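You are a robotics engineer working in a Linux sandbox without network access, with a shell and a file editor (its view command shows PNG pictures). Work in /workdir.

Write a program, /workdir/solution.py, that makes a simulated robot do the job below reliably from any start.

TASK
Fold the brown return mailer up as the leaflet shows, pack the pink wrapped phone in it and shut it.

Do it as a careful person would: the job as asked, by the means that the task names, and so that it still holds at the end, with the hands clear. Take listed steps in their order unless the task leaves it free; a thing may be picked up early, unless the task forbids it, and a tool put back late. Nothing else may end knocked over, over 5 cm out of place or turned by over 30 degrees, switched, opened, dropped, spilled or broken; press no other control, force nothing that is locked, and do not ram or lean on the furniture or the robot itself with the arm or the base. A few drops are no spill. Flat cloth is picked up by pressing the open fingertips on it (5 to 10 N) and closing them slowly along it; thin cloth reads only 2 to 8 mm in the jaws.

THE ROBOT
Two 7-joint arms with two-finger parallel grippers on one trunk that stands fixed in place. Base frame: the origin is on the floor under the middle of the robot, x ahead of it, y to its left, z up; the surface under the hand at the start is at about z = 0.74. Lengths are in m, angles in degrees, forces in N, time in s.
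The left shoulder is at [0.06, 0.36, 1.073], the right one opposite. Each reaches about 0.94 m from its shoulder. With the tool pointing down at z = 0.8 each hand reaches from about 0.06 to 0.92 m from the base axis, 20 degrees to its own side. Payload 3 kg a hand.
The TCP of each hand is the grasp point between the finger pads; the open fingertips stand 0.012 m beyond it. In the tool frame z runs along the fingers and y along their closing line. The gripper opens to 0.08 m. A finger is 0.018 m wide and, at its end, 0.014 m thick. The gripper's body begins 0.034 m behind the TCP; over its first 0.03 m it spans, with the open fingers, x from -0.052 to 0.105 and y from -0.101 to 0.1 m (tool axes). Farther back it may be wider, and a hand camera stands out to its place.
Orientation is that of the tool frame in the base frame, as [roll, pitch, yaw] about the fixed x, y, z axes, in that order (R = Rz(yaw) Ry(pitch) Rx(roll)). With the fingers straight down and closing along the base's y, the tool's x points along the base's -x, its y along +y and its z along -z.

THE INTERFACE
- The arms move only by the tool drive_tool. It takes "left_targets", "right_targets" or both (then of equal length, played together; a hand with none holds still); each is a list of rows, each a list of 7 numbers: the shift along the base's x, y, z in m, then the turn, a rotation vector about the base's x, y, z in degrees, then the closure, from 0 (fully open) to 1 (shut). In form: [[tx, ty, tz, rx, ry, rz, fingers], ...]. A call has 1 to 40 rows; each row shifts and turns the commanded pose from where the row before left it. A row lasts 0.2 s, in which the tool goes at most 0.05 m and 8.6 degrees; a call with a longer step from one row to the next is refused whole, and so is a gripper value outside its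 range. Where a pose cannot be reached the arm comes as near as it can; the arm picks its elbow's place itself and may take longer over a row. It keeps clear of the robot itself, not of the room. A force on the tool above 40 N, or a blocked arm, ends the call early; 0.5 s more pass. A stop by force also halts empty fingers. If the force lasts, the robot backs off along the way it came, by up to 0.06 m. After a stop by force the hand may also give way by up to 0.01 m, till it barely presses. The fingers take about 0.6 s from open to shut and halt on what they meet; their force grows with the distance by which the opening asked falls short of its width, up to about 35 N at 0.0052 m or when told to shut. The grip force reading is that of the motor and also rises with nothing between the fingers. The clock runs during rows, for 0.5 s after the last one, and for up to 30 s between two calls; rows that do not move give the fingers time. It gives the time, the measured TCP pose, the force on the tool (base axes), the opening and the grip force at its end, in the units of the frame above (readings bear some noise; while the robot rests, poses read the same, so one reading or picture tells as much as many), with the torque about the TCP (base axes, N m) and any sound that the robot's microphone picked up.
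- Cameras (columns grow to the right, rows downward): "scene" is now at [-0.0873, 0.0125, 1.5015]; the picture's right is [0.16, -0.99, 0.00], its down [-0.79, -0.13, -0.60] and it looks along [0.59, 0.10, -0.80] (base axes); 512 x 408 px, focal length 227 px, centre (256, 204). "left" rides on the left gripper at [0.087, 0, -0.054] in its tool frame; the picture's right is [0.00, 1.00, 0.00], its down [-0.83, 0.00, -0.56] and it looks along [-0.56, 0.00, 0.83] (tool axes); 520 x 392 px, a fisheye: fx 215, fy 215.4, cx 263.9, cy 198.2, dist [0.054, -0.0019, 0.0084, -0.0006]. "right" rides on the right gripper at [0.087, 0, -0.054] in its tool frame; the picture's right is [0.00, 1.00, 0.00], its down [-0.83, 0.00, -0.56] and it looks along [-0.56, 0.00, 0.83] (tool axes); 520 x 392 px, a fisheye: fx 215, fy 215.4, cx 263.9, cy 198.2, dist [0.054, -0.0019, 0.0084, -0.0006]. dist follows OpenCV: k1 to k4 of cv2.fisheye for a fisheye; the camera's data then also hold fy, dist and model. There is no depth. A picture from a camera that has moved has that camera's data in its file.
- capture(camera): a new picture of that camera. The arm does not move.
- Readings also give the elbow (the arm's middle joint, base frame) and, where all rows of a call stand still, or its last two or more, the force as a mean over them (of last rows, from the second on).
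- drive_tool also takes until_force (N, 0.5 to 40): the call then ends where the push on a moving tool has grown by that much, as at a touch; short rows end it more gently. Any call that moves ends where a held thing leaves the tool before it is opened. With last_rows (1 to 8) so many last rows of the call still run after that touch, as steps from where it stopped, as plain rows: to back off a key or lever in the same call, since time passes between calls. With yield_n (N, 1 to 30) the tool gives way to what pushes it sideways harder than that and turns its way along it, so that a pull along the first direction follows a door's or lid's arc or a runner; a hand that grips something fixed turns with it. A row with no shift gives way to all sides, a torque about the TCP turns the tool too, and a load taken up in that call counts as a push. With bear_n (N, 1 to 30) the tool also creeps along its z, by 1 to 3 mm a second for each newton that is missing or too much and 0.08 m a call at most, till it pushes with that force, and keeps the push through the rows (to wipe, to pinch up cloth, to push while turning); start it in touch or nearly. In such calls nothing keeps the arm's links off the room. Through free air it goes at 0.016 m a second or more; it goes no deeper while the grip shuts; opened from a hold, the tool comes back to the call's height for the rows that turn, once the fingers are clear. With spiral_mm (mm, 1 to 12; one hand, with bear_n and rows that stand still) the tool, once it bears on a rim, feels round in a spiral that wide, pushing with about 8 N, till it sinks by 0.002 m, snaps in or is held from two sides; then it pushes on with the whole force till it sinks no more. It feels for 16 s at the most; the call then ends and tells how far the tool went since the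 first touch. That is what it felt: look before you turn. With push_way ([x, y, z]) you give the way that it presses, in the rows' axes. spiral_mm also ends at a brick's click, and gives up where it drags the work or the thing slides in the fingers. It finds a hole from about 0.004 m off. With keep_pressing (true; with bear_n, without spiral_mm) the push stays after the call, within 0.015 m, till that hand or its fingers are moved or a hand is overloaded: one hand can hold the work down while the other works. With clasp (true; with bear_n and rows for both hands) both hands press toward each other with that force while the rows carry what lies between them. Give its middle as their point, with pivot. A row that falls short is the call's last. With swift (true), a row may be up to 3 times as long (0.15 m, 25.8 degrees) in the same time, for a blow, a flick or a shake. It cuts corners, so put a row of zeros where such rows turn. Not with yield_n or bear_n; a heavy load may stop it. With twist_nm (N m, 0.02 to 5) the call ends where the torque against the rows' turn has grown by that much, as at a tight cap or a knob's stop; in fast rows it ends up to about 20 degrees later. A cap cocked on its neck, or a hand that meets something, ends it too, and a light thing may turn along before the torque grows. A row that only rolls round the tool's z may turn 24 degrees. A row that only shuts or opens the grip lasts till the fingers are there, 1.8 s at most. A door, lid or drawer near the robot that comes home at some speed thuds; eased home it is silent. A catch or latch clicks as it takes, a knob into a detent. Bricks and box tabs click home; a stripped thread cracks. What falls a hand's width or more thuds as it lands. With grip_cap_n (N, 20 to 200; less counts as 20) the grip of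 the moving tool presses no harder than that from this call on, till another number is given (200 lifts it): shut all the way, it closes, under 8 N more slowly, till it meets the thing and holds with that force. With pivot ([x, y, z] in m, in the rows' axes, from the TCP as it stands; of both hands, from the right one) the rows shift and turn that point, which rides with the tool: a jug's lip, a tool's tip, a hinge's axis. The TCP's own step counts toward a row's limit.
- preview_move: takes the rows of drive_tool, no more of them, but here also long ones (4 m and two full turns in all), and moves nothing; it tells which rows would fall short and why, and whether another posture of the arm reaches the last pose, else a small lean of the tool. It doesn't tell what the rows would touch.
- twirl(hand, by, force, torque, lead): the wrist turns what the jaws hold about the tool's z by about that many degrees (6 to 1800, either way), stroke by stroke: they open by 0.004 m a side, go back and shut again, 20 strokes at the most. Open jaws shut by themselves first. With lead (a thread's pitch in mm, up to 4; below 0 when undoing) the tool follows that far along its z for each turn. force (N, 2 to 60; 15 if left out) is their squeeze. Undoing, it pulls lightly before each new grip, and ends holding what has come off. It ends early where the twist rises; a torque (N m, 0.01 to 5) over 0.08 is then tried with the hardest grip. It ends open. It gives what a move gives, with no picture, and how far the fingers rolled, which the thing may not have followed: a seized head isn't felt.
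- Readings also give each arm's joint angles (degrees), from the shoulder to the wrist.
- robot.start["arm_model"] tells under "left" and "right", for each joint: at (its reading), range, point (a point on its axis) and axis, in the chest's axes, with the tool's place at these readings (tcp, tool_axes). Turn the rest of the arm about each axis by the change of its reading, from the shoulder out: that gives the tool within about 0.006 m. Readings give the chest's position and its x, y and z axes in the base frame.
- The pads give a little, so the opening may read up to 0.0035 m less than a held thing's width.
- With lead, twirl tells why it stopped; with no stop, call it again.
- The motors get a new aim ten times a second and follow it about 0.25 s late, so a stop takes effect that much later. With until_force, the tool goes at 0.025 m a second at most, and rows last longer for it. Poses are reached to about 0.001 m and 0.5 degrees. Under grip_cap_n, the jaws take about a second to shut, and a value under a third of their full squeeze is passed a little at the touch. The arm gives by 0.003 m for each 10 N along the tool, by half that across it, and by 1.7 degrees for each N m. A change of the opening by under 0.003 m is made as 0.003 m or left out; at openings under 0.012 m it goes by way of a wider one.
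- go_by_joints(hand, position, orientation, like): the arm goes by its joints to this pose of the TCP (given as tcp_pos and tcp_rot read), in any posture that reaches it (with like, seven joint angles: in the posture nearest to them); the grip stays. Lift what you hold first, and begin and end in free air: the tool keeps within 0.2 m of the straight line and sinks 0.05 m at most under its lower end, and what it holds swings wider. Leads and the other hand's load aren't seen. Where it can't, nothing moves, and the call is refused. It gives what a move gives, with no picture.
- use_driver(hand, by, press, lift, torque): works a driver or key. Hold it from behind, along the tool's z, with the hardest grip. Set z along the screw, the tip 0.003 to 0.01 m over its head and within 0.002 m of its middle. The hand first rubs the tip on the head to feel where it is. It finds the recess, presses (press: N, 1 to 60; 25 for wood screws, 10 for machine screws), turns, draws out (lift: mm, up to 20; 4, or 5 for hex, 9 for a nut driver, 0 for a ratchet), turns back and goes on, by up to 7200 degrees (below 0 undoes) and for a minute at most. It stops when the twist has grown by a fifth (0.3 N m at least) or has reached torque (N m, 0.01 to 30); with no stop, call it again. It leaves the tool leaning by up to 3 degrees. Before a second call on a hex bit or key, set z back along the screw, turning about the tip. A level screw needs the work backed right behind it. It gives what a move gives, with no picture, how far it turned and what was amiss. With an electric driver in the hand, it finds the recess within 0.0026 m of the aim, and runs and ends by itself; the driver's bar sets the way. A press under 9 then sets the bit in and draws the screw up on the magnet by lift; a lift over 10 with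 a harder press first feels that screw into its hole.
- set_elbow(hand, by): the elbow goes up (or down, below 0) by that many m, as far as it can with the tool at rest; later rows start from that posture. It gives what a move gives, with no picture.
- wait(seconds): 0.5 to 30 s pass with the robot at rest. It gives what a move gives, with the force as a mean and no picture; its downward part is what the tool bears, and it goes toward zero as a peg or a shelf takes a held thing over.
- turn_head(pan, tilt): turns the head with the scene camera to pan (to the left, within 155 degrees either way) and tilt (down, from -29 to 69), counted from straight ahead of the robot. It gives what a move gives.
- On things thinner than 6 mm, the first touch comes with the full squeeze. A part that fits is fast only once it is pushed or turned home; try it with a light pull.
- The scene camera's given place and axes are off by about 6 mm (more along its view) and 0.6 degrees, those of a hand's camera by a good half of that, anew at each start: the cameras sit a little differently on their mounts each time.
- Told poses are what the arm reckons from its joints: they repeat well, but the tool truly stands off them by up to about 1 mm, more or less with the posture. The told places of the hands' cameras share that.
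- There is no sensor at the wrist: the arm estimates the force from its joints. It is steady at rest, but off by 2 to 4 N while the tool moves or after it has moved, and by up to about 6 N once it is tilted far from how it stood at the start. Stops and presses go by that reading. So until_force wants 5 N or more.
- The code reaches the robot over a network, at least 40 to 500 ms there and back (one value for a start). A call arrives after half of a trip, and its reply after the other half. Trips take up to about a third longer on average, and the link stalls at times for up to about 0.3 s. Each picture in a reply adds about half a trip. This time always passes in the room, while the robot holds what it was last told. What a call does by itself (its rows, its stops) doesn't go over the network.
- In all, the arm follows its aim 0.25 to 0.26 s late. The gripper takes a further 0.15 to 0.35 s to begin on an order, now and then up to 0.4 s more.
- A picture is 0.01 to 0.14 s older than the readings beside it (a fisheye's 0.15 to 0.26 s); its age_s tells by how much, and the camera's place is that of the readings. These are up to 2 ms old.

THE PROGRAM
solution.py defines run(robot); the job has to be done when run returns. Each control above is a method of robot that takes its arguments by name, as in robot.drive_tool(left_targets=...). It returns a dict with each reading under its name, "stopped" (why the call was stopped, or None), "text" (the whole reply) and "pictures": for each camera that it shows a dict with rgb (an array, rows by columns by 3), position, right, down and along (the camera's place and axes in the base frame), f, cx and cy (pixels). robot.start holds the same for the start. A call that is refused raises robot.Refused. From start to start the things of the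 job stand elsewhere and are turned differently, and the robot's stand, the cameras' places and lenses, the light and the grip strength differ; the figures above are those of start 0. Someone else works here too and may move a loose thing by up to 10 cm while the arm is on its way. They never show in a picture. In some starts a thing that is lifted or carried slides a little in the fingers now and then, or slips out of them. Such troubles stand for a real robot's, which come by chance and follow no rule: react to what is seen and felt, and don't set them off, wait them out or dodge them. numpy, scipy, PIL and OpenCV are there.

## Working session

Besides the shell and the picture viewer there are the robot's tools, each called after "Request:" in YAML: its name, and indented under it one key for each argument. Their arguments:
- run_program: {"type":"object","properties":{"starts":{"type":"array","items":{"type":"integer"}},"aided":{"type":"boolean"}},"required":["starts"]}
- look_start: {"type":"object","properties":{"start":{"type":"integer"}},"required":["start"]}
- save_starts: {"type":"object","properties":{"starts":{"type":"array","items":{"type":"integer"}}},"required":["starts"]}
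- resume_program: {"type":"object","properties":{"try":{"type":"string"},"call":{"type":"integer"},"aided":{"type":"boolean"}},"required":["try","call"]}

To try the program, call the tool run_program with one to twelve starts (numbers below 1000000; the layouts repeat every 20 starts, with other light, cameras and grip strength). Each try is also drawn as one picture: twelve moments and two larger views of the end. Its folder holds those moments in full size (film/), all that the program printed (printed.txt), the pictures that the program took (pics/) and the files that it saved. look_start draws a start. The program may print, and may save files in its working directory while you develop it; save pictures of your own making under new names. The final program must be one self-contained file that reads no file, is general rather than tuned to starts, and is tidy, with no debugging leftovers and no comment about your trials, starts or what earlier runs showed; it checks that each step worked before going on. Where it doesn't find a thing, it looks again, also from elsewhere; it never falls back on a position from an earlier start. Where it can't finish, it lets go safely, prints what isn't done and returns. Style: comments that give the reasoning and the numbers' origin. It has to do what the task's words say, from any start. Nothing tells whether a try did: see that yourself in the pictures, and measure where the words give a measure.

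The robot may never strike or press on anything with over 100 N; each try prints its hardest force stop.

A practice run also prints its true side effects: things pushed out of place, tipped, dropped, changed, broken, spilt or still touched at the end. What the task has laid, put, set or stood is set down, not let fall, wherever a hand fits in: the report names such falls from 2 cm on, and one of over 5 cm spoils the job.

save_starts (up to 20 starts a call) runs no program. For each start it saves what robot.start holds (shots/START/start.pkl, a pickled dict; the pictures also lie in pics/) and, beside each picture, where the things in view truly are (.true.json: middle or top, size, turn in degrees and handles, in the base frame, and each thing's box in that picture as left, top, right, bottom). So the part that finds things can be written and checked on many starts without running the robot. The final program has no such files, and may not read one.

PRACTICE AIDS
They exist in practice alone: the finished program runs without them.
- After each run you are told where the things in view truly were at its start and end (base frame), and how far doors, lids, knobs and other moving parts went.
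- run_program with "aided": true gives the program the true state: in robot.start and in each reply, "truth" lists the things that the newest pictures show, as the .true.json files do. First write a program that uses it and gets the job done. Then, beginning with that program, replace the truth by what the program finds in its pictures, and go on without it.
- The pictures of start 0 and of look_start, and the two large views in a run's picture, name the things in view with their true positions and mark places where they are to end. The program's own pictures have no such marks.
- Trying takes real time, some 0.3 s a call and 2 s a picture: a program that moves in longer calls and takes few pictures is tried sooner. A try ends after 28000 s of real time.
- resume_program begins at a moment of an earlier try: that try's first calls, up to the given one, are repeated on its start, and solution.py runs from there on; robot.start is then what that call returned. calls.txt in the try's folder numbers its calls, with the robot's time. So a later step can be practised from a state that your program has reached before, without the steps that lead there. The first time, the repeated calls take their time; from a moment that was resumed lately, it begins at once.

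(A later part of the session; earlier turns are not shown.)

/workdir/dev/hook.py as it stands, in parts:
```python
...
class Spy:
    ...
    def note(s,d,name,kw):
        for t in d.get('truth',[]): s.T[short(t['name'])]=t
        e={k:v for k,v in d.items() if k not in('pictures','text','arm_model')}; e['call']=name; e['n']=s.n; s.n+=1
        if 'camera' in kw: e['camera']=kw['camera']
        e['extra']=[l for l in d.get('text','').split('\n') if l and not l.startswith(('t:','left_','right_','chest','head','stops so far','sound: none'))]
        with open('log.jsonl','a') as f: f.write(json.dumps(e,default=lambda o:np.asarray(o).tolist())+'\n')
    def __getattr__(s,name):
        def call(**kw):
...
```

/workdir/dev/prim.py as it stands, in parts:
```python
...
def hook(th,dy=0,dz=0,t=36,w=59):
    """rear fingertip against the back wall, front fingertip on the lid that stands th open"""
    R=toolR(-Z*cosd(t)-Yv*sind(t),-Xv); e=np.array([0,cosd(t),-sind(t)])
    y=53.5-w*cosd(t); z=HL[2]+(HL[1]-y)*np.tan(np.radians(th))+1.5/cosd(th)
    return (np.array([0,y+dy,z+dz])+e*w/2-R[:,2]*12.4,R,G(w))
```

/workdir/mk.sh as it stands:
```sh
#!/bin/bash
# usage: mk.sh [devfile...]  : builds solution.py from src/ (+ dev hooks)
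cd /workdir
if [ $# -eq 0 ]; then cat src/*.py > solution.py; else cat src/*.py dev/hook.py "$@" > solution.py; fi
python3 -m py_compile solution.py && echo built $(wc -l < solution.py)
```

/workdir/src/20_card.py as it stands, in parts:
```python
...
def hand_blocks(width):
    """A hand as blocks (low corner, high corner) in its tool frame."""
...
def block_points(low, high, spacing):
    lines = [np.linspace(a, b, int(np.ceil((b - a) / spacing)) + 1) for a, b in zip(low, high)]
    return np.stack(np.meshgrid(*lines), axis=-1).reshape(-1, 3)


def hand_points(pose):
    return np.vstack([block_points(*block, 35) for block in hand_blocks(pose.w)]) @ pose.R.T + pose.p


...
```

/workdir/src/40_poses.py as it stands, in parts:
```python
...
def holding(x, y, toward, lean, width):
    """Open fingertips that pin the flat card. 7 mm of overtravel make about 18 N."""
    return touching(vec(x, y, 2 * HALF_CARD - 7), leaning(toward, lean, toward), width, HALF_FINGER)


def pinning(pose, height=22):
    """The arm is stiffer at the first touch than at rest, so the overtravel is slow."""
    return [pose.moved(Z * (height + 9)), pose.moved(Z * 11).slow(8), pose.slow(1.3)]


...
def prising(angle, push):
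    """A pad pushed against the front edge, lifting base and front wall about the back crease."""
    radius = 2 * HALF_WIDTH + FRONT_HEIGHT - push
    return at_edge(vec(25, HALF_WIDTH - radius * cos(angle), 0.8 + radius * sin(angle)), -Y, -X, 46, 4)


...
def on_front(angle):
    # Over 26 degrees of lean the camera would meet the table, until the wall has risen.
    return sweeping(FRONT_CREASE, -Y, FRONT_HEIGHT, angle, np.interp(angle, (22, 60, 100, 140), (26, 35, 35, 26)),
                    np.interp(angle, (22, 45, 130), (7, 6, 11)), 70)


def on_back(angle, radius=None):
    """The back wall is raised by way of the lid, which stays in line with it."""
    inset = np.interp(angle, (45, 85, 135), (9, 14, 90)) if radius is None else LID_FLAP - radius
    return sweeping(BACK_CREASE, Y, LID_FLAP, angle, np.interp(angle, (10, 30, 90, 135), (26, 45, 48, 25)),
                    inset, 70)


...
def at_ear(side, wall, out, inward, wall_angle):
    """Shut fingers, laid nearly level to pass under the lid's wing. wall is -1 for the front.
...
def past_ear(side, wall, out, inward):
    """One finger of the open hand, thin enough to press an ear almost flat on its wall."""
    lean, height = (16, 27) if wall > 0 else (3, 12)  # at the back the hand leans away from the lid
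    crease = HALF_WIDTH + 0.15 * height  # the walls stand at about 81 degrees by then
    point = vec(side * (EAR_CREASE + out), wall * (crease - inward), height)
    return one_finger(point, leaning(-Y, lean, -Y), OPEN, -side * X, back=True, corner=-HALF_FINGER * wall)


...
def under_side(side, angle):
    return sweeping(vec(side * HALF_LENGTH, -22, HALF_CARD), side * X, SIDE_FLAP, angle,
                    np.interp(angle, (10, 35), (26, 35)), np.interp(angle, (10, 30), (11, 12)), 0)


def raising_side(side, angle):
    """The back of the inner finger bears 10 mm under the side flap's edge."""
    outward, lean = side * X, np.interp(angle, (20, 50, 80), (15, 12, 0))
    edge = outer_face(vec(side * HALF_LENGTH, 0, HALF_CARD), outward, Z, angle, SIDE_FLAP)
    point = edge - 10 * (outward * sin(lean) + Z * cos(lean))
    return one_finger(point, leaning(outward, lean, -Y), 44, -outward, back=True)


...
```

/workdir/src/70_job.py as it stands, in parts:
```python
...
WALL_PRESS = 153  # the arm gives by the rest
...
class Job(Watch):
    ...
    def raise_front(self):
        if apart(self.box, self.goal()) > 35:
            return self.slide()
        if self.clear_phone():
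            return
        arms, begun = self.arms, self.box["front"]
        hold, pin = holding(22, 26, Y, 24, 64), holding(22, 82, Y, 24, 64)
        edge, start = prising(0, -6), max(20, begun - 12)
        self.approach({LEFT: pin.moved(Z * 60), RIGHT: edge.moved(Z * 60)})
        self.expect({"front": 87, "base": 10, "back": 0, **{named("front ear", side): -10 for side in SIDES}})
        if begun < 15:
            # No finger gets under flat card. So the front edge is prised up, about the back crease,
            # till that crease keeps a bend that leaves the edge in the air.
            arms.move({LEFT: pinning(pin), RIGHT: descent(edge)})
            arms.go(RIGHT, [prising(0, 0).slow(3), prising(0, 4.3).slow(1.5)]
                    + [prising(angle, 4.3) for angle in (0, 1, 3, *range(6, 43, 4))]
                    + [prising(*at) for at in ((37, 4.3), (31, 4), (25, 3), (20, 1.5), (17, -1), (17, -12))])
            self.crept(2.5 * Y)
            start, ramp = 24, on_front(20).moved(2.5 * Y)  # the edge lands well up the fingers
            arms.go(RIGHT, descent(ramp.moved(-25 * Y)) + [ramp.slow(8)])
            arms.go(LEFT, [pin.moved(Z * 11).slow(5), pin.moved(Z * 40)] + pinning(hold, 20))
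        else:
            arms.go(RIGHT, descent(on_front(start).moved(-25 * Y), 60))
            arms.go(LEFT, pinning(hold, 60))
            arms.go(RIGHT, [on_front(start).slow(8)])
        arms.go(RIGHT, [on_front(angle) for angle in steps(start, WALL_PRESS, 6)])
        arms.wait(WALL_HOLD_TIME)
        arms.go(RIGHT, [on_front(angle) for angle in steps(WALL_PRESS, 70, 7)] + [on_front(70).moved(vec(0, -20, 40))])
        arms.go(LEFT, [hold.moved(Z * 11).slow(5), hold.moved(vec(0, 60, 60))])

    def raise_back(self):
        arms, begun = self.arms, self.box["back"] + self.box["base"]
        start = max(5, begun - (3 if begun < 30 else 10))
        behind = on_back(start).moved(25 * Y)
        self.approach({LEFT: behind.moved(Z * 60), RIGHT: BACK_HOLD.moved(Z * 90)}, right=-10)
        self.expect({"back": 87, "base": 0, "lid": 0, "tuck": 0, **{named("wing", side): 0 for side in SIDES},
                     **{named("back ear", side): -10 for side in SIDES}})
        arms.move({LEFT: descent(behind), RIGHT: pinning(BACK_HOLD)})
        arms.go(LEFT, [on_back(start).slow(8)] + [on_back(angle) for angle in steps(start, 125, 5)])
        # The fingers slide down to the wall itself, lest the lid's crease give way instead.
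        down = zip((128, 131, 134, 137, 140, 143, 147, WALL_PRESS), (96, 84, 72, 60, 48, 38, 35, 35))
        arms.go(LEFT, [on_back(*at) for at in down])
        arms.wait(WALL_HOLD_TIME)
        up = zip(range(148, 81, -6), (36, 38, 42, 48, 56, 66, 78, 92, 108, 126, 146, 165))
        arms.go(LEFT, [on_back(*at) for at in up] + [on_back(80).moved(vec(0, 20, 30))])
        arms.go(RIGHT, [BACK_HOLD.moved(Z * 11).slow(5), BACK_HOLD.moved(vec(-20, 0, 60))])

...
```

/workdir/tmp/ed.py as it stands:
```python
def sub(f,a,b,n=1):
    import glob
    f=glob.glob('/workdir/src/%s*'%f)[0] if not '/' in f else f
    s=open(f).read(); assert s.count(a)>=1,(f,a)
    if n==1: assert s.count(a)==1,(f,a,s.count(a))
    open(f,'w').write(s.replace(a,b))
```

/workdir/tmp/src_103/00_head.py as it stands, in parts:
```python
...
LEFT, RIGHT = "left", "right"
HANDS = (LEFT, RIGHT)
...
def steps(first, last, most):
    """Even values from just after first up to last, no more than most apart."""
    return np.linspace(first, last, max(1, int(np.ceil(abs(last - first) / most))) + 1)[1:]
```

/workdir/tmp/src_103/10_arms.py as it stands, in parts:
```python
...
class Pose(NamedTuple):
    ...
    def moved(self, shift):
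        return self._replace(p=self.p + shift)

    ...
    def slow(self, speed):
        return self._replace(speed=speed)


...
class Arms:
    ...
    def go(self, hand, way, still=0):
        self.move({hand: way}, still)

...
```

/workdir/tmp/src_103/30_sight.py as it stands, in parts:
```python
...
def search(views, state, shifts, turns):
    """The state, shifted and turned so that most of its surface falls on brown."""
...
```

```bash
cd /workdir; export OMP_NUM_THREADS=1; cat tmp/traj.py | cut -c1-200; python3 tmp/traj.py 5 straighten_back right 2>&1 | cut -c1-150; python3 tmp/traj.py 10 slide right 2>&1 | cut -c1-150 | head -20
```

```text
__name__='x'
exec(open('/workdir/dev/sim.py').read())
r=rehearse(int(sys.argv[1]),show=False)
last=None; keep=sys.argv[2].split(','); h=sys.argv[3]; prevq=None; on=False
for i,(wh,q,w) in enumerate(r.rec):
    nxt=r.rec[i+1][0] if i+1<len(r.rec) else None
    if any(k in wh for k in keep): on=True
    elif not wh.startswith('look_out'): on=False
    if on and nxt!=wh and (prevq is None or np.abs(q[h]-prevq).max()>8):
        print(wh,fi(q[h]),'sw%.0f'%swivel(h,q[h]),fi(chain(h,q[h])[2]-vec(0,0,740))); prevq=q[h]
5 ['450,110,0', '475,90,-90', '430,90,-90'] 0:24/36>398,-10,-8 park 588,-233,180 0:24/36>398,-10,-8 3:16/14>450,110,0
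straighten_back:7<fold_side:26 -11,30,51,118,-25,38,-36 sw23 528,28,174
straighten_back:9<fold_side:26 -55,0,84,139,15,37,-73 sw0 491,-112,212
10 ['430,110,0', '465,150,-97', '400,90,-90'] 3:11/9>430,110,0 park 576,-216,270 3:11/9>430,110,0
hover:2<slide:10 -2,15,51,153,-34,21,-30 sw12 283,-24,83
slide:11 -12,45,55,143,-80,36,-0 sw37 286,-17,13
carry:11<slide:12 -2,49,54,134,-75,40,21 sw40 280,51,13
look_out:5 -47,48,91,135,-54,50,-12 sw49 430,-7,220
```

```bash
cd /workdir; cat runs/103_start18/printed.txt | cut -c1-1500;  python3 tmp/lg.py 103_start18 205 275 -q | grep -v go_b | cut -c1-330 | awk '{print}' | head -48
```

```text
  spots ['510,170', '455,260', '460,130'] tab 740.2,740.7
 2:n52 591,123,167   ; 2:n78 620,107,135   ; 2:n101 627,97,119   ; 2:n125 631,87,103   ; 2:n150 634,75,87   ; 2:n173 625,42,53 err 1.8,1.8,-0.2  ; 2:n196 510,173,0   ;Trying again to raise the front wall: stopped in row 22 (right hand): the force on the tool passed its limit at 41 N (the readings are from after the stop); the commanded pose is now the measured one
 3:n220 512,204,-1   fwall=24/26;Trying again to raise the front wall: stopped in row 2 (right hand): the force on the tool passed its limit at 40 N (the readings are from after the stop); the commanded pose is now the measured one
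 3:n241 510,204,-1   fwall=25/26;Trying again to raise the front wall: stopped in row 4 (right hand): the force on the tool passed its limit at 40 N (the readings are from after the stop); the commanded pose is now the measured one
 3:n261 509,204,-1   fwall=25/26; 3:n281 509,204,-1   fwall=87/87; 4:n310 509,202,-1   bwall=83/87; 5:n334 459,263,-90 err 0.1,2.7,-0.2  ; 6:n367 460,262,-90 err 1.2,2.3,0.0  ; 7:n395 460,262,-90 err 0.7,2.5,0.0  ; 8:n445 459,264,-90   Rtop=90/83; 9:n487 458,265,-90   Ltop=90/95; 10:n519 457,265,-90   ; 11:n544 459,131,-90   ; 12:n567 462,133,-94   ; 13:n595 464,131,-90   tuck=57/58; 14:n621 458,132,-91   lid=90/91;DONE
206 driv 329 l:21,79,18 F-4,1,18 w64 q126,-50,-131,136,-46,18,-59 r:25,-79,16 F-1,2,0 w46 q6,56,40,99,-48,40,70  | 510,171,0
207 driv 334 l:20,79,18 F-2,5,18 w64 q126,-50,-131,136,-46,18,-59 r:24,-80,62 F-1,1,-1 w46 q4,52,44,101,-46,43,69  bwall=12 | 511,173,0
208 driv 339 l:20,79,18 F-2,4,18 w64 q126,-50,-131,136,-46,18,-59 r:-22,-99,16 F-1,-3,0 w70 q-14,65,51,114,-72,20,-10  | 511,173,0
209 driv 343 l:22,22,20 F-6,1,26 w63 q135,-50,-132,135,-46,15,-53 r:-21,-101,16 F1,-2,-3 w70 q-15,65,51,114,-72,20,-10  fwall=12 | 510,174,0
210 driv 348 l:22,21,24 F-1,5,8 w63 q133,-49,-131,134,-46,18,-54 r:-21,-68,30 F-1,-3,-1 w70 q-9,66,52,109,-70,22,-7  fwall=46 Rout=3 Lout=2 | 514,188,-1 stopped in row 22 (right hand): the force on the tool passed its limit at 41 N (the readings are from after the stop); the commanded pose is now the measured one
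211 driv 350 l:26,18,26 F-0,3,3 w78 q133,-49,-131,134,-46,18,-55 r:-18,-71,30 F-3,-4,-1 w70 q-9,66,52,109,-70,23,-8  fwall=40 bwall=14 | 511,192,-1
212 driv 353 l:23,25,218 F0,1,-1 w78 q99,-42,-90,139,-30,41,-60 r:-17,-83,29 F-2,-1,-1 w70 q-9,66,52,109,-69,23,-8  fwall=26 Rout=1 | 511,204,-1
213 driv 355 r:-17,-83,29 F-2,-1,-1 w80 q-9,66,52,109,-69,23,-8  | 511,204,-1
214 driv 357 l:24,26,218 F0,1,-1 w78 q99,-42,-90,139,-30,41,-60 r:-17,-106,220 F-0,-0,1 w80 q-27,52,76,119,-52,37,-15  | 511,202,-1
216 driv 360 l:9,102,218 F1,1,-1 w78 q86,-41,-86,142,-32,47,-64 r:-8,-122,222 F-0,0,2 w80 q-20,35,66,119,-30,36,-29  | 511,202,-1
217 driv 361 l:-5,178,218 F-0,0,-0 w78 q75,-40,-82,143,-36,51,-69 r:0,-141,222 F-1,1,2 w80 q-19,33,65,116,-30,44,-29  | 511,202,-1
221 driv 365 l:8,128,218 F-1,2,-0 w64 q83,-41,-86,141,-32,48,-68 r:13,-109,221 F-3,1,-1 w46 q-2,30,50,109,-25,46,15  | 511,202,-1
222 driv 367 l:21,79,218 F-0,1,-1 w64 q91,-44,-89,140,-29,44,-67 r:26,-77,221 F0,-0,0 w46 q12,34,39,97,-22,55,59  | 511,202,-1
224 driv 370 l:21,78,68 F0,1,-1 w64 q113,-48,-120,139,-42,26,-65 r:26,-77,75 F-1,3,-0 w46 q6,54,45,96,-46,48,71  | 511,202,-1
225 driv 371 l:23,82,72 F-0,-0,-1 w64 q113,-48,-119,138,-41,27,-66 r:26,-77,75 F-2,3,-0 w46 q6,54,45,96,-46,48,71  | 511,202,-1
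229 driv 376 l:23,82,72 F0,1,0 w64 q113,-48,-119,138,-41,27,-66 r:-22,-128,16 F-1,-2,5 w70 q-15,65,51,114,-74,20,-7  | 511,202,-1
230 driv 381 l:23,24,18 F-3,0,18 w64 q130,-51,-131,134,-46,18,-58 r:-22,-127,16 F-1,-1,6 w70 q-15,65,51,114,-74,20,-7  | 511,202,-1
231 driv 382 l:23,24,18 F1,0,1 w64 q130,-51,-131,135,-46,18,-58 r:-21,-126,16 F-1,-1,4 w70 q-14,65,51,114,-74,20,-6  | 511,202,-1 stopped in row 2 (right hand): the force on the tool passed its limit at 40 N (the readings are from after the stop); the commanded pose is now the measured one
232 driv 383 l:26,24,18 F1,1,3 w78 q130,-51,-131,134,-46,18,-58 r:-19,-126,16 F-0,0,5 w70 q-14,65,51,114,-74,20,-6  bwall=13 | 509,202,-1
233 driv 386 l:26,47,219 F0,2,-1 w78 q96,-44,-90,139,-30,42,-63 r:-19,-126,16 F0,-1,3 w70 q-14,65,51,114,-74,20,-6  | 509,202,-1
234 driv 388 l:26,47,219 F1,2,-1 w78 q96,-44,-90,139,-30,42,-63 r:-19,-126,16 F0,-1,3 w80 q-14,65,51,114,-74,20,-6  | 509,202,-1
235 driv 391 l:25,47,219 F1,2,-1 w78 q96,-44,-90,139,-30,42,-63 r:-18,-151,220 F1,1,-1 w80 q-36,52,80,125,-54,37,-16  | 509,202,-1
237 driv 393 l:13,128,220 F-0,0,-0 w78 q84,-42,-86,141,-32,48,-68 r:-7,-130,221 F-2,1,-1 w80 q-22,35,67,120,-31,36,-29  | 509,202,-1
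238 driv 395 l:-0,208,220 F1,1,-1 w78 q74,-40,-83,141,-36,52,-73 r:6,-112,221 F-4,2,2 w80 q-13,36,62,111,-32,46,-27  | 509,202,-1
242 driv 398 l:11,144,219 F0,1,-0 w64 q82,-41,-86,141,-32,49,-70 r:16,-95,221 F-1,0,0 w46 q1,32,49,106,-26,48,16  | 509,202,-1
243 driv 400 l:22,80,219 F1,3,-1 w64 q91,-44,-89,140,-30,44,-66 r:26,-78,221 F-1,0,-1 w46 q12,34,39,97,-22,55,59  | 509,202,-1
245 driv 403 l:23,80,70 F0,1,-0 w64 q113,-48,-119,139,-41,26,-66 r:26,-78,75 F-1,0,0 w46 q6,54,46,96,-46,47,71  | 509,202,-1
249 driv 409 l:23,80,70 F1,0,-1 w64 q113,-48,-119,139,-41,26,-66 r:-21,-128,17 F-0,-2,-1 w70 q-15,65,51,115,-74,20,-7  | 509,202,-1
250 driv 413 l:23,23,18 F-5,2,20 w64 q130,-52,-131,135,-47,18,-57 r:-23,-128,17 F-1,-1,-1 w70 q-15,65,51,115,-74,20,-7  | 510,202,-1
251 driv 414 l:23,23,18 F0,1,2 w64 q130,-51,-131,135,-47,18,-57 r:-22,-107,16 F-1,0,-2 w70 q-12,66,51,112,-73,21,-6  | 510,202,-1 stopped in row 4 (right hand): the force on the tool passed its limit at 40 N (the readings are from after the stop); the commanded pose is now the measured one
252 driv 416 l:25,23,18 F0,1,3 w78 q130,-52,-131,135,-47,18,-57 r:-20,-107,16 F-1,1,-1 w70 q-12,66,51,112,-73,21,-6  | 508,202,-1
253 driv 419 l:25,46,219 F1,2,-1 w78 q96,-44,-89,140,-30,43,-62 r:-20,-107,16 F-1,0,-1 w70 q-12,66,51,112,-73,21,-6  | 508,202,-1
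254 driv 420 l:25,45,219 F1,2,-1 w78 q96,-44,-89,140,-30,43,-62 r:-19,-107,16 F-1,1,-2 w80 q-12,66,51,112,-73,21,-6  | 508,202,-1
255 driv 423 l:25,45,219 F1,1,-1 w78 q96,-44,-89,140,-30,43,-62 r:-18,-131,221 F-2,-0,-0 w80 q-33,52,78,123,-54,37,-15  | 508,202,-1
257 driv 426 l:12,127,219 F0,1,0 w78 q84,-42,-86,141,-33,49,-67 r:-7,-122,220 F-1,-1,-2 w80 q-20,35,66,119,-30,36,-28  | 508,202,-1
258 driv 427 l:-1,208,219 F-0,1,-0 w78 q74,-40,-83,141,-37,53,-72 r:4,-112,221 F-1,-0,-0 w80 q-13,35,62,112,-32,45,-27  | 508,202,-1
262 driv 432 l:10,144,219 F0,3,-1 w64 q81,-43,-85,141,-33,50,-69 r:15,-95,220 F-1,1,-2 w46 q1,32,49,106,-26,48,16  | 508,202,-1
263 driv 434 l:22,81,219 F-0,2,-1 w64 q90,-44,-88,140,-30,44,-66 r:25,-78,221 F1,-0,-1 w46 q12,33,39,98,-22,54,59  | 508,202,-1
265 driv 437 l:21,82,69 F0,1,1 w64 q113,-47,-119,139,-42,26,-65 r:26,-77,75 F-1,-1,-0 w46 q6,53,45,97,-46,47,71  | 508,202,-1
269 driv 442 l:21,81,69 F0,2,1 w64 q113,-47,-119,139,-42,26,-65 r:-22,-127,17 F-1,0,0 w70 q-14,65,51,115,-74,20,-6  | 508,202,-1
270 driv 447 l:22,24,18 F-4,3,21 w64 q129,-51,-131,135,-48,18,-56 r:-22,-127,17 F-2,1,0 w70 q-14,65,51,115,-74,19,-6  | 508,202,-1
271 driv 448 l:22,24,18 F-4,2,21 w64 q129,-51,-131,135,-48,18,-56 r:-22,-102,17 F-0,-0,0 w70 q-12,67,51,112,-74,21,-6  | 508,202,-1
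272 driv 453 l:21,24,18 F-3,4,20 w64 q129,-51,-131,135,-48,18,-56 r:-22,-38,32 F-3,-13,10 w70 q-4,70,54,103,-71,26,-5  fwall=143 Lfear=-16 Rfear=-16 | 509,203,-1
273 wait 469 l:22,24,18 F-3,4,20 w64 q129,-51,-131,135,-48,18,-56 r:-21,-37,30 F-1,-8,6 w70 q-4,70,54,102,-71,25,-5  fwall=146 Lfear=-28 Rfear=-28 | 509,203,-1
274 driv 473 l:22,24,18 F-2,5,20 w64 q129,-51,-131,135,-48,18,-56 r:-23,-99,81 F-1,-2,1 w70 q-19,65,58,117,-73,16,-7  fwall=87 Lfear=-13 Rfear=-13 | 509,203,-1
275 driv 474 l:21,83,71 F-1,0,0 w64 q112,-48,-119,139,-43,27,-65 r:-21,-100,81 F-0,-2,1 w70 q-19,65,58,117,-73,16,-7  | 508,203,-1
```

```bash
cd /workdir; python3 - <<'P'
import json,glob
for r,ns in(('104_start19',(12,13,14,42,43)),):
    for l in open('runs/%s/log.jsonl'%r):
        e=json.loads(l)
        if e['n'] in ns: print(e['n'],[(round(1000*e[h+'_tcp_pos'][2]-752.4,1),e[h+'_ft_force'][2],e[h+'_tcp_rot'][:2]) for h in('left','right')])
import re
for f in sorted(glob.glob('runs/10[0-3]*/printed.txt')):
    m=re.search('tab ([0-9.,]+)',open(f).read())
    if m: print(f[5:16],m.group(1),end=' | ')
P
python3 - <<'P'
exec(open('/workdir/dev/off.py').read())
low=lambda p: hand_points(p)[:,2].min()
for n,p in dict(front20=on_front(20),front22=on_front(22),back5=on_back(5),under16=under_side(1,16),pris=prising(0,0),rs26=raising_side(1,26),ear=at_ear(1,1,33,0,85),past=past_ear(1,-1,0,24)).items():
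    B=hand_blocks(p.w); print(n,['%.1f'%(block_points(*b,35)@p.R.T+p.p)[:,2].min() for b in B[[1,4,5,8]]])
P
```

```text
12 [(0.0, 0.0, [180.0, 0.1]), (0.7, 0.8, [-179.8, 0.0])]
13 [(0.2, 0.7, [-180.0, 0.0]), (0.4, 1.2, [-179.9, 0.0])]
14 [(0.1, 0.5, [179.9, 0.1]), (1.0, 0.0, [180.0, -0.2])]
42 [(0.1, 0.9, [-179.7, 0.2]), (1.0, 0.6, [-179.9, 0.0])]
43 [(0.4, 0.6, [-179.7, 0.2]), (1.0, -0.3, [-179.9, 0.0])]
100_start0/ 740.4,740.1 | 100_start1/ 740.0,740.0 | 100_start2/ 740.3,740.3 | 100_start4/ 739.9,740.4 | 101_start0/ 740.3,740.0 | 101_start1/ 740.0,739.9 | 101_start2/ 740.2,740.0 | 102_start10 740.2,740.3 | 102_start15 740.3,739.4 | 102_start18 740.2,740.7 | 102_start2/ 740.3,740.3 | 103_start14 740.5,740.5 | 103_start18 740.2,740.7 | 103_start19 740.0,740.0 | 103_start2/ 740.4,740.2 | front20 ['37.0', '1.0', '1.0', '9.6']
front22 ['38.4', '2.4', '2.4', '11.0']
back5 ['36.1', '0.0', '0.0', '8.7']
under16 ['42.1', '7.3', '7.3', '11.7']
pris ['41.6', '4.0', '-0.2', '57.4']
rs26 ['41.9', '27.8', '13.4', '72.5']
ear ['28.9', '15.4', '15.4', '78.3']
past ['57.7', '12.0', '12.0', '63.3']
```

```bash
cd /workdir; sed -n 3,8p runs/104_start19/calls.txt | cut -c1-300; wc -l runs/104_start19/calls.txt; ls -la runs/104_start19 | head -20
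```

```text
3 7.7 s turn_head
4 8.2 s capture
5 8.8 s capture
6 9.5 s capture
7 14.0 s go_by_joints
8 15.5 s go_by_joints
111 runs/104_start19/calls.txt
total 2040
drwxr-xr-x   4 agent agent    4096 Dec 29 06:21 .
drwxr-xr-x 124 agent agent    4096 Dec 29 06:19 ..
-rw-r--r--   1 agent agent    2368 Jan  1  1970 calls.txt
drwxr-xr-x   2 agent agent    4096 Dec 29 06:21 film
-rw-r--r--   1 agent agent 1399937 Jan  1  1970 film.png
-rw-r--r--   1 agent agent  215195 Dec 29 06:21 log.jsonl
-rw-r--r--   1 agent agent    4284 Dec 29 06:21 looks.pkl
drwxr-xr-x   2 agent agent    4096 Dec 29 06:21 pics
-rw-r--r--   1 agent agent     112 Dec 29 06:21 printed.txt
-rw-r--r--   1 agent agent  161653 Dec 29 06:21 snap_111.pkl
-rw-r--r--   1 agent agent  161653 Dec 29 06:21 snap_90.pkl
-rw-r--r--   1 agent agent  107896 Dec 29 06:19 solution.py
```

```bash
cd /workdir; export OMP_NUM_THREADS=1; cat > /tmp/e.py <<'P'
exec(open('tmp/ed.py').read())
sub('70','''        hold, pin = holding(22, 26, Y, 24, 64), holding(22, 82, Y, 24, 64)
        edge, start = prising(0, -6), max(20, begun - 12)
''','''        near, hold, pin = (holding(22, y, Y, 24, 64) for y in (-12, 26, 82))
        edge, start = prising(0, -6), max(22, begun - 12)
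''')
sub('70','''        if begun < 15:
            # No finger gets''','''        if begun < 18:
            # No finger gets''')
sub('70','start, ramp = 24, on_front(20).moved(2.5 * Y)','start, ramp = 26, on_front(22).moved(2.5 * Y)')
sub('70','pin.moved(Z * 40)] + pinning(hold, 20))','pin.moved(Z * 42)] + pinning(near, 26))')
sub('70','arms.go(LEFT, pinning(hold, 60))\n            arms.go(RIGHT, [on_front(start)','arms.go(LEFT, pinning(near, 60))\n            arms.go(RIGHT, [on_front(start)')
sub('70','''        arms.go(RIGHT, [on_front(angle) for angle in steps(start, WALL_PRESS, 6)])
''','''        # While the wall is low it would lever the base up, so the base is held near it at first.
        arms.go(RIGHT, [on_front(angle) for angle in (*steps(start, 84, 6), *steps(84, 34, 8))])
        arms.go(LEFT, [near.moved(Z * 11).slow(5), near.moved(Z * 22)] + pinning(hold, 13))
        arms.go(RIGHT, [on_front(angle) for angle in steps(34, WALL_PRESS, 6)])
''')
sub('70','start = max(5, begun - (3','start = max(5.5, begun - (3')
sub('dev/hook.py',"        if 'camera' in kw: e['camera']=kw['camera']\n","""        if 'camera' in kw: e['camera']=kw['camera']
        if 'position' in kw: e['pos']=[kw['hand'],kw['position']]
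        e['sum']={h:np.sum(kw[h+'_targets'],0)[:3].tolist() for h in HANDS if h+'_targets' in kw}
""")
P
python3 /tmp/e.py; python3 dev/sim.py "[18]" | cut -c1-200; echo "CHEAT=False" > dev/c1.py; ./mk.sh dev/job.py dev/c1.py
```

```text
18 ['520,180,0', '465,260,-90', '460,140,-90'] 3:15/44>532,78,255 1:33/31>520,180,360
  t882 113
built 2111
```

Request:
run_program:
  starts: [14,19,18,9]
  aided: true

```text
start 14: the program ran to its end; ended at 364 s after 241 calls; force stops 3, the hardest at 40 N; side effects: none; picture: runs/105_start14/film.png
truly, at the start (base frame, m): brown return mailer middle [0.422, 0.246, 0.741], turned -151.0 degrees; pink wrapped phone middle [0.46, -0.082, 0.751], turned -178.0 degrees; brown return mailer inside top [0.424, 0.242, 0.743], turned -151.0 degrees; brown return mailer tuck flap middle [0.527, 0.058, 0.741], turned to -0.0 degrees (shut 90.0, open 0.0); brown return mailer right lid wing middle [0.409, 0.069, 0.741], turned to 0.0 degrees (shut 90.0, open 0.0); brown return mailer left front ear middle [0.485, 0.364, 0.741], turned to -0.0 degrees (shut 90.0, open 0.0); brown return mailer front wall middle [0.386, 0.31, 0.741], turned to 0.0 degrees (shut 90.0, open 0.0); brown return mailer lid middle [0.494, 0.118, 0.741], turned to -0.0 degrees (shut 90.0, open 0.0); brown return mailer left outer wall middle [0.524, 0.302, 0.741], turned to -0.0 degrees (shut 90.0, open 0.0); leaflet middle [0.706, 0.124, 0.873], turned -89.0 degrees; brown return mailer left wall top middle [0.546, 0.315, 0.741], turned to 0.0 degrees (shut 90.0, open 0.0); brown return mailer left inner wall middle [0.568, 0.327, 0.741], turned to 0.0 degrees (shut 90.0, open 0.0); brown return mailer right back ear middle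 [0.36, 0.128, 0.741], turned to 0.0 degrees (shut 90.0, open 0.0); brown return mailer right front ear middle [0.289, 0.255, 0.741], turned to -0.0 degrees (shut 90.0, open 0.0); brown return mailer back wall middle [0.459, 0.181, 0.741], turned to -0.0 degrees (shut 90.0, open 0.0); brown return mailer left lid wing middle [0.58, 0.164, 0.741], turned to 0.0 degrees (shut 90.0, open 0.0)
truly, at the end (base frame, m): brown return mailer middle [0.409, 0.34, 0.742], turned -24.0 degrees; pink wrapped phone middle [0.57, -0.161, 0.751], turned 180.0 degrees; brown return mailer inside top [0.41, 0.344, 0.743], turned -24.0 degrees; brown return mailer left lid wing middle [0.379, 0.515, 0.742], turned to 0.1 degrees (shut 90.0, open 0.0); brown return mailer right front ear middle [0.482, 0.228, 0.742], turned to 1.1 degrees (shut 90.0, open 0.0); brown return mailer tuck flap middle [0.495, 0.537, 0.742], turned to 0.0 degrees (shut 90.0, open 0.0); brown return mailer front wall middle [0.379, 0.272, 0.742], turned to 0.0 degrees (shut 90.0, open 0.0); brown return mailer lid middle [0.467, 0.474, 0.742], turned to -0.0 degrees (shut 90.0, open 0.0); brown return mailer right outer wall middle [0.515, 0.293, 0.742], turned to -0.0 degrees (shut 90.0, open 0.0); brown return mailer left back ear middle [0.335, 0.451, 0.742], turned to 0.1 degrees (shut 90.0, open 0.0); brown return mailer right wall top middle [0.539, 0.283, 0.742], turned to -0.0 degrees (shut 90.0, open 0.0); brown return mailer back wall middle [0.439, 0.408, 0.742], turned to -0.0 degrees (shut 90.0, open 0.0); brown return mailer right inner wall middle [0.562, 0.273, 0.742], turned to 0.7 degrees (shut 90.0, open 0.0); brown return mailer right lid wing middle [0.558, 0.436, 0.742], turned to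 0.1 degrees (shut 90.0, open 0.0); brown return mailer left front ear middle [0.277, 0.318, 0.742], turned to 0.1 degrees (shut 90.0, open 0.0); brown return mailer right back ear middle [0.54, 0.362, 0.742], turned to 0.1 degrees (shut 90.0, open 0.0)
truly, parts that move: brown return mailer tuck flap turns from 90 (shut) to 0 (open) degrees: -0 at the start, -0 to -0 on the way, 0 at the end; brown return mailer right lid wing turns from 90 (shut) to 0 (open) degrees: 0 at the start, 0 to 0.1 on the way, 0.1 at the end; brown return mailer left front ear turns from 90 (shut) to 0 (open) degrees: -0 at the start, -0.1 to 1.3 on the way, 0.1 at the end; brown return mailer front wall turns from 90 (shut) to 0 (open) degrees: 0 at the start, -0.2 to 0 on the way, 0 at the end; brown return mailer lid turns from 90 (shut) to 0 (open) degrees: -0 at the start, -0 to 0.2 on the way, -0 at the end; brown return mailer left outer wall turns from 90 (shut) to 0 (open) degrees: -0 at the start, -0.1 to 0.1 on the way, 0.1 at the end; brown return mailer left wall top turns from 90 (shut) to 0 (open) degrees: 0 at the start, 0 to 0.2 on the way, 0.2 at the end; brown return mailer left inner wall turns from 90 (shut) to 0 (open) degrees: 0 at the start, -0.1 to 0 on the way, -0 at the end
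  spots ['400,110', '435,170', '360,70'] tab 740.5,740.4
 2:n51 422,246,-151   ;Trying again to slide the blank to a free spot: stopped in row 21 (right hand): the force on the tool passed its limit at 40 N (the readings are from after the stop); the commanded pose is now the measured one
 2:n69 383,274,-137   ;Trying again to slide the blank to a free spot: stopped in row 21 (right hand): the force on the tool passed its limit at 40 N (the readings are from after the stop); the commanded pose is now the measured one
 2:n85 375,360,-136   ; 2:n98 367,397,-105   ; 2:n120 409,340,-24   ;Trying again to slide the blank to a free spot: a pose is out of reach
 2:n147 409,340,-24   ;Trying again to slide the blank to a free spot: a pose is out of reach
 2:n173 409,340,-24   ;Trying again to slide the blank to a free spot: a pose is out of reach
 2:n204 409,340,-24   ;Trying again to slide the blank to a free spot: a pose is out of reach
 2:n239 409,340,-24   ;NOT DONE slide the blank to a free spot it does not work after several tries

start 19: the program ran to its end; ended at 977 s after 493 calls; force stops 3, the hardest at 42 N; side effects: none; picture: runs/105_start19/film.png
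truly, at the start (base frame, m): brown return mailer middle [0.358, 0.084, 0.741], turned -77.0 degrees; pink wrapped phone middle [0.436, -0.154, 0.751], turned 120.0 degrees; brown return mailer inside top [0.362, 0.085, 0.743], turned -77.0 degrees; brown return mailer left lid wing middle [0.48, 0.213, 0.741], turned to 0.0 degrees (shut 90.0, open 0.0); tape dispenser middle [0.81, -0.23, 0.776], turned -98.0 degrees; brown return mailer left back ear middle [0.403, 0.21, 0.741], turned to 0.0 degrees (shut 90.0, open 0.0); red front shell middle [0.464, -0.318, 0.751], turned -90.0 degrees; leaflet middle [0.736, 0.17, 0.873], turned -98.0 degrees; brown return mailer lid middle [0.501, 0.118, 0.741], turned to -0.0 degrees (shut 90.0, open 0.0); brown return mailer tuck flap middle [0.568, 0.133, 0.741], turned to -0.0 degrees (shut 90.0, open 0.0); brown return mailer left inner wall middle [0.32, 0.247, 0.741], turned to 0.0 degrees (shut 90.0, open 0.0); brown return mailer left wall top middle [0.326, 0.222, 0.741], turned to 0.0 degrees (shut 90.0, open 0.0); brown return mailer left outer wall middle [0.332, 0.197, 0.741], turned to -0.0 degrees (shut 90.0, open 0.0); brown return mailer back wall middle [0.43, 0.101, 0.741], turned to -0.0 degrees (shut 90.0, open 0.0); green keypad board middle [0.464, -0.403, 0.754], turned -90.0 degrees; brown return mailer left front ear middle [0.262, 0.176, 0.741], turned to -0.0 degrees (shut 90.0, open 0.0)
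truly, at the end (base frame, m): brown return mailer middle [0.47, 0.146, 0.741], turned -75.0 degrees; pink wrapped phone middle [0.455, 0.164, 0.779], turned -165.0 degrees; brown return mailer inside top [0.474, 0.147, 0.743], turned -75.0 degrees; brown return mailer left lid wing middle [0.508, 0.257, 0.836], turned to -0.1 degrees (shut 90.0, open 0.0); brown return mailer right lid wing middle [0.559, 0.068, 0.836], turned to 0.2 degrees (shut 90.0, open 0.0); brown return mailer tuck flap middle [0.55, 0.167, 0.901], turned to 1.2 degrees (shut 90.0, open 0.0); brown return mailer right wall top middle [0.494, 0.058, 0.787], turned to 90.1 degrees (shut 90.0, open 0.0); brown return mailer left wall top middle [0.447, 0.233, 0.786], turned to 91.5 degrees (shut 90.0, open 0.0); brown return mailer lid middle [0.533, 0.162, 0.835], turned to -14.6 degrees (shut 90.0, open 0.0); brown return mailer right outer wall middle [0.495, 0.055, 0.764], turned to 89.3 degrees (shut 90.0, open 0.0); brown return mailer right inner wall middle [0.493, 0.062, 0.765], turned to 89.0 degrees (shut 90.0, open 0.0); brown return mailer left outer wall middle [0.446, 0.236, 0.764], turned to 89.3 degrees (shut 90.0, open 0.0); brown return mailer left inner wall middle [0.448, 0.229, 0.765], turned to 87.6 degrees (shut 90.0, open 0.0); brown return mailer back wall middle [0.52, 0.159, 0.764], turned to 89.4 degrees (shut 90.0, open 0.0); brown return mailer front wall middle [0.42, 0.132, 0.764], turned to 88.9 degrees (shut 90.0, open 0.0); leaflet middle [0.737, 0.177, 0.873], turned -99.0 degrees
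truly, parts that move: brown return mailer left lid wing turns from 90 (shut) to 0 (open) degrees: 0 at the start, -0.1 to 0.1 on the way, -0.1 at the end; brown return mailer left back ear turns from 90 (shut) to 0 (open) degrees: 0 at the start, -27.8 to 164.2 on the way, 89.4 at the end; brown return mailer lid turns from 90 (shut) to 0 (open) degrees: -0 at the start, -34.1 to 8.1 on the way, -14.6 at the end; brown return mailer tuck flap turns from 90 (shut) to 0 (open) degrees: -0 at the start, -0 to 2.5 on the way, 1.2 at the end; brown return mailer left inner wall turns from 90 (shut) to 0 (open) degrees: 0 at the start, 0 to 106.1 on the way, 87.6 at the end; brown return mailer left wall top turns from 90 (shut) to 0 (open) degrees: 0 at the start, -0.5 to 98.9 on the way, 91.5 at the end; brown return mailer left outer wall turns from 90 (shut) to 0 (open) degrees: -0 at the start, -0.6 to 90.6 on the way, 89.3 at the end; brown return mailer back wall turns from 90 (shut) to 0 (open) degrees: -0 at the start, -0.3 to 147.7 on the way, 89.4 at the end
  spots ['420,110', '455,140', '370,80'] tab 740.2,740.0
 2:n52 358,84,-77   ;Trying again to slide the blank to a free spot: stopped in row 11 (left hand): the force on the tool passed its limit at 40 N (the readings are from after the stop); the commanded pose is now the measured one
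 2:n75 357,62,-77   ;Trying again to slide the blank to a free spot: stopped in row 16 (right hand): the force on the tool passed its limit at 40 N (the readings are from after the stop); the commanded pose is now the measured one
 2:n91 362,15,-70   ; 2:n110 398,-8,-7   ; 2:n125 420,109,0   ; 3:n150 420,112,0   fwall=88/87; 4:n180 420,111,-0   bwall=86/88; 5:n205 458,140,-90   ; 6:n242 458,140,-90   ; 7:n273 457,140,-90   ; 8:n318 456,140,-90   Rtop=90/90; 9:n366 454,141,-90   Ltop=90/92;Trying again to pack the phone: the phone has slipped out of the jaws
 10:n398 474,147,-74   ;Trying again to pack the phone: stopped in row 4 (left hand): the force on the tool passed its limit at 42 N (the readings are from after the stop); the commanded pose is now the measured one
 10:n414 473,147,-74   ;Trying again to pack the phone: the phone is not to be seen
 10:n454 472,146,-75   ;Trying again to pack the phone: the phone is not to be seen
 10:n493 470,146,-75   ;NOT DONE pack the phone it does not work after several tries

start 18: the program ran to its end; ended at 335 s after 216 calls; force stops 0; side effects: none; picture: runs/105_start18/film.png
truly, at the start (base frame, m): brown return mailer middle [0.59, 0.121, 0.741], turned 167.0 degrees; pink wrapped phone middle [0.801, -0.131, 0.751], turned -29.0 degrees; brown return mailer inside top [0.589, 0.117, 0.743], turned 167.0 degrees; brown return mailer right front ear middle [0.497, 0.217, 0.741], turned to -0.0 degrees (shut 90.0, open 0.0); brown return mailer right wall top middle [0.452, 0.152, 0.741], turned to 0.0 degrees (shut 90.0, open 0.0); brown return mailer right inner wall middle [0.427, 0.158, 0.741], turned to 0.0 degrees (shut 90.0, open 0.0); brown return mailer right outer wall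 middle [0.477, 0.147, 0.741], turned to -0.0 degrees (shut 90.0, open 0.0); brown return mailer front wall middle [0.607, 0.193, 0.741], turned to 0.0 degrees (shut 90.0, open 0.0); brown return mailer tuck flap middle [0.542, -0.089, 0.741], turned to -0.0 degrees (shut 90.0, open 0.0); brown return mailer right back ear middle [0.465, 0.075, 0.741], turned to 0.0 degrees (shut 90.0, open 0.0); brown return mailer lid middle [0.558, -0.022, 0.741], turned to -0.0 degrees (shut 90.0, open 0.0); brown return mailer right lid wing middle [0.462, -0.002, 0.741], turned to 0.0 degrees (shut 90.0, open 0.0); brown return mailer back wall middle [0.574, 0.049, 0.741], turned to -0.0 degrees (shut 90.0, open 0.0); brown return mailer left front ear middle [0.715, 0.167, 0.741], turned to -0.0 degrees (shut 90.0, open 0.0); brown return mailer left lid wing middle [0.653, -0.045, 0.741], turned to 0.0 degrees (shut 90.0, open 0.0); brown return mailer left outer wall middle [0.703, 0.095, 0.741], turned to -0.0 degrees (shut 90.0, open 0.0)
truly, at the end (base frame, m): brown return mailer middle [0.59, 0.121, 0.742], turned 167.0 degrees; pink wrapped phone middle [0.88, -0.072, 0.751], turned -32.0 degrees; brown return mailer inside top [0.589, 0.117, 0.743], turned 167.0 degrees; brown return mailer tuck flap middle [0.542, -0.089, 0.742], turned to 0.0 degrees (shut 90.0, open 0.0); brown return mailer front wall middle [0.606, 0.193, 0.741], turned to 0.0 degrees (shut 90.0, open 0.0); brown return mailer lid middle [0.558, -0.022, 0.742], turned to -0.0 degrees (shut 90.0, open 0.0); brown return mailer left lid wing middle [0.653, -0.045, 0.742], turned to 0.0 degrees (shut 90.0, open 0.0); brown return mailer right front ear middle [0.497, 0.217, 0.742], turned to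 0.0 degrees (shut 90.0, open 0.0); brown return mailer back wall middle [0.574, 0.049, 0.742], turned to -0.0 degrees (shut 90.0, open 0.0); brown return mailer right lid wing middle [0.462, -0.002, 0.742], turned to 0.0 degrees (shut 90.0, open 0.0); brown return mailer right outer wall middle [0.477, 0.147, 0.742], turned to 0.0 degrees (shut 90.0, open 0.0); brown return mailer left back ear middle [0.683, 0.025, 0.742], turned to 0.0 degrees (shut 90.0, open 0.0); brown return mailer left front ear middle [0.715, 0.167, 0.742], turned to 0.0 degrees (shut 90.0, open 0.0); brown return mailer right wall top middle [0.452, 0.152, 0.742], turned to -0.0 degrees (shut 90.0, open 0.0); brown return mailer right inner wall middle [0.427, 0.158, 0.742], turned to -0.0 degrees (shut 90.0, open 0.0); brown return mailer left outer wall middle [0.703, 0.095, 0.742], turned to 0.0 degrees (shut 90.0, open 0.0)
truly, parts that move: brown return mailer right front ear turns from 90 (shut) to 0 (open) degrees: -0 at the start, -0 to -0 on the way, 0 at the end; brown return mailer right wall top turns from 90 (shut) to 0 (open) degrees: 0 at the start, 0 to 0 on the way, -0 at the end; brown return mailer right inner wall turns from 90 (shut) to 0 (open) degrees: 0 at the start, 0 to 0 on the way, -0 at the end; brown return mailer right outer wall turns from 90 (shut) to 0 (open) degrees: -0 at the start, -0 to -0 on the way, 0 at the end; brown return mailer front wall turns from 90 (shut) to 0 (open) degrees: 0 at the start, 0 to 0 on the way, 0 at the end; brown return mailer tuck flap turns from 90 (shut) to 0 (open) degrees: -0 at the start, -0 to -0 on the way, 0 at the end; brown return mailer right back ear turns from 90 (shut) to 0 (open) degrees: 0 at the start, 0 to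 0 on the way, 0 at the end; brown return mailer lid turns from 90 (shut) to 0 (open) degrees: -0 at the start, -0 to -0 on the way, -0 at the end
  spots ['510,170', '465,260', '460,130'] tab 740.2,740.6
Trying again to slide the blank to a free spot: a pose is out of reach
 2:n66 591,123,167   ;Trying again to slide the blank to a free spot: a pose is out of reach
 2:n86 591,123,167   ;Trying again to slide the blank to a free spot: a pose is out of reach
 2:n105 591,123,167   ;Trying again to slide the blank to a free spot: a pose is out of reach
 2:n123 591,123,167   ;Trying again to slide the blank to a free spot: a pose is out of reach
 2:n142 591,123,167   ;Trying again to slide the blank to a free spot: a pose is out of reach
 2:n160 591,123,167   ;Trying again to slide the blank to a free spot: a pose is out of reach
 2:n179 591,123,167   ;Trying again to slide the blank to a free spot: a pose is out of reach
 2:n197 591,123,167   ;Trying again to slide the blank to a free spot: a pose is out of reach
 2:n216 591,123,167   ;NOT DONE slide the blank to a free spot it does not work after several tries

start 9: the program ran to its end; ended at 947 s after 507 calls; force stops 0; side effects: none; picture: runs/105_start9/film.png
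truly, at the start (base frame, m): brown return mailer middle [0.415, 0.143, 0.741], turned 180.0 degrees; pink wrapped phone middle [0.456, -0.147, 0.751], turned -18.0 degrees; brown return mailer inside top [0.415, 0.139, 0.743], turned 180.0 degrees; brown return mailer left front ear middle [0.526, 0.215, 0.741], turned to -0.0 degrees (shut 90.0, open 0.0); red front shell middle [0.514, -0.318, 0.751], turned -90.0 degrees; brown return mailer front wall middle [0.415, 0.216, 0.741], turned to 0.0 degrees (shut 90.0, open 0.0); brown return mailer left outer wall middle [0.531, 0.143, 0.741], turned to -0.0 degrees (shut 90.0, open 0.0); brown return mailer left wall top middle [0.556, 0.142, 0.741], turned to 0.0 degrees (shut 90.0, open 0.0); brown return mailer left inner wall middle [0.581, 0.142, 0.741], turned to 0.0 degrees (shut 90.0, open 0.0); brown return mailer tuck flap middle [0.414, -0.073, 0.741], turned to -0.0 degrees (shut 90.0, open 0.0); brown return mailer left lid wing middle [0.512, -0.006, 0.741], turned to 0.0 degrees (shut 90.0, open 0.0); green keypad board middle [0.514, -0.403, 0.754], turned -90.0 degrees; white keypad middle [0.374, -0.318, 0.756], turned -90.0 degrees; brown return mailer left back ear middle [0.526, 0.07, 0.741], turned to 0.0 degrees (shut 90.0, open 0.0); leaflet middle [0.801, 0.121, 0.873], turned -92.0 degrees; large parts board middle [0.457, -0.403, 0.746], turned -90.0 degrees
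truly, at the end (base frame, m): brown return mailer right wall top middle [0.433, -0.003, 0.786], turned to 93.8 degrees (shut 90.0, open 0.0); brown return mailer left wall top middle [0.431, 0.177, 0.786], turned to 93.9 degrees (shut 90.0, open 0.0); brown return mailer right outer wall middle [0.433, -0.007, 0.764], turned to 89.4 degrees (shut 90.0, open 0.0); brown return mailer right lid wing middle [0.433, 0.008, 0.769], turned to 103.3 degrees (shut 90.0, open 0.0); brown return mailer right inner wall middle [0.433, 0.0, 0.764], turned to 85.3 degrees (shut 90.0, open 0.0); brown return mailer left outer wall middle [0.431, 0.18, 0.764], turned to 89.4 degrees (shut 90.0, open 0.0); brown return mailer left lid wing middle [0.43, 0.165, 0.769], turned to 103.3 degrees (shut 90.0, open 0.0); brown return mailer left inner wall middle [0.431, 0.173, 0.764], turned to 85.2 degrees (shut 90.0, open 0.0); brown return mailer lid middle [0.432, 0.087, 0.784], turned to 91.1 degrees (shut 90.0, open 0.0); brown return mailer back wall middle [0.483, 0.088, 0.764], turned to 91.6 degrees (shut 90.0, open 0.0); brown return mailer front wall middle [0.38, 0.086, 0.764], turned to 89.0 degrees (shut 90.0, open 0.0); white keypad middle [0.374, -0.318, 0.756], turned -90.0 degrees; red front shell middle [0.514, -0.318, 0.751], turned -90.0 degrees; small display middle [0.374, -0.403, 0.755], turned -90.0 degrees; green keypad board middle [0.514, -0.403, 0.754], turned -90.0 degrees; leaflet middle [0.801, 0.121, 0.873], turned -92.0 degrees
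truly, parts that move: brown return mailer left front ear turns from 90 (shut) to 0 (open) degrees: -0 at the start, -23.7 to 168.6 on the way, 89.4 at the end; brown return mailer front wall turns from 90 (shut) to 0 (open) degrees: 0 at the start, 0 to 144.5 on the way, 89 at the end; brown return mailer left outer wall turns from 90 (shut) to 0 (open) degrees: -0 at the start, -0.9 to 90.6 on the way, 89.4 at the end; brown return mailer left wall top turns from 90 (shut) to 0 (open) degrees: 0 at the start, -0.2 to 99.1 on the way, 93.9 at the end; brown return mailer left inner wall turns from 90 (shut) to 0 (open) degrees: 0 at the start, 0 to 108.1 on the way, 85.2 at the end; brown return mailer tuck flap turns from 90 (shut) to 0 (open) degrees: -0 at the start, -0 to 117.6 on the way, 88.4 at the end; brown return mailer left lid wing turns from 90 (shut) to 0 (open) degrees: 0 at the start, -0.5 to 172 on the way, 103.3 at the end; brown return mailer left back ear turns from 90 (shut) to 0 (open) degrees: 0 at the start, -26.1 to 160.7 on the way, 89.4 at the end
  spots ['450,110', '475,90', '430,90'] tab 739.9,740.2
 2:n50 414,143,180   ; 2:n72 396,131,-128   ; 2:n95 437,6,-15   ; 2:n113 450,109,0   ; 3:n135 450,114,-0   fwall=85/86 Rfear=9/-11;  glance -0.6,-0.1,-0.2 -> -3.0,0.6,-0.2; 4:n164 451,113,-0   bwall=85/87 Rfear=9/-11; 5:n188 478,89,-90   Rfear=9/-11; 6:n223 479,89,-90   ; 7:n258 479,89,-90   ; 8:n309 479,91,-90   Rtop=90/94; 9:n354 479,90,-89   Ltop=90/94; 10:n385 478,89,-89   ; 11:n410 429,90,-90   ; 12:n441 433,94,-93   ; 13:n474 437,90,-90   tuck=59/61; 14:n507 431,87,-89   lid=92/91;DONE
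```

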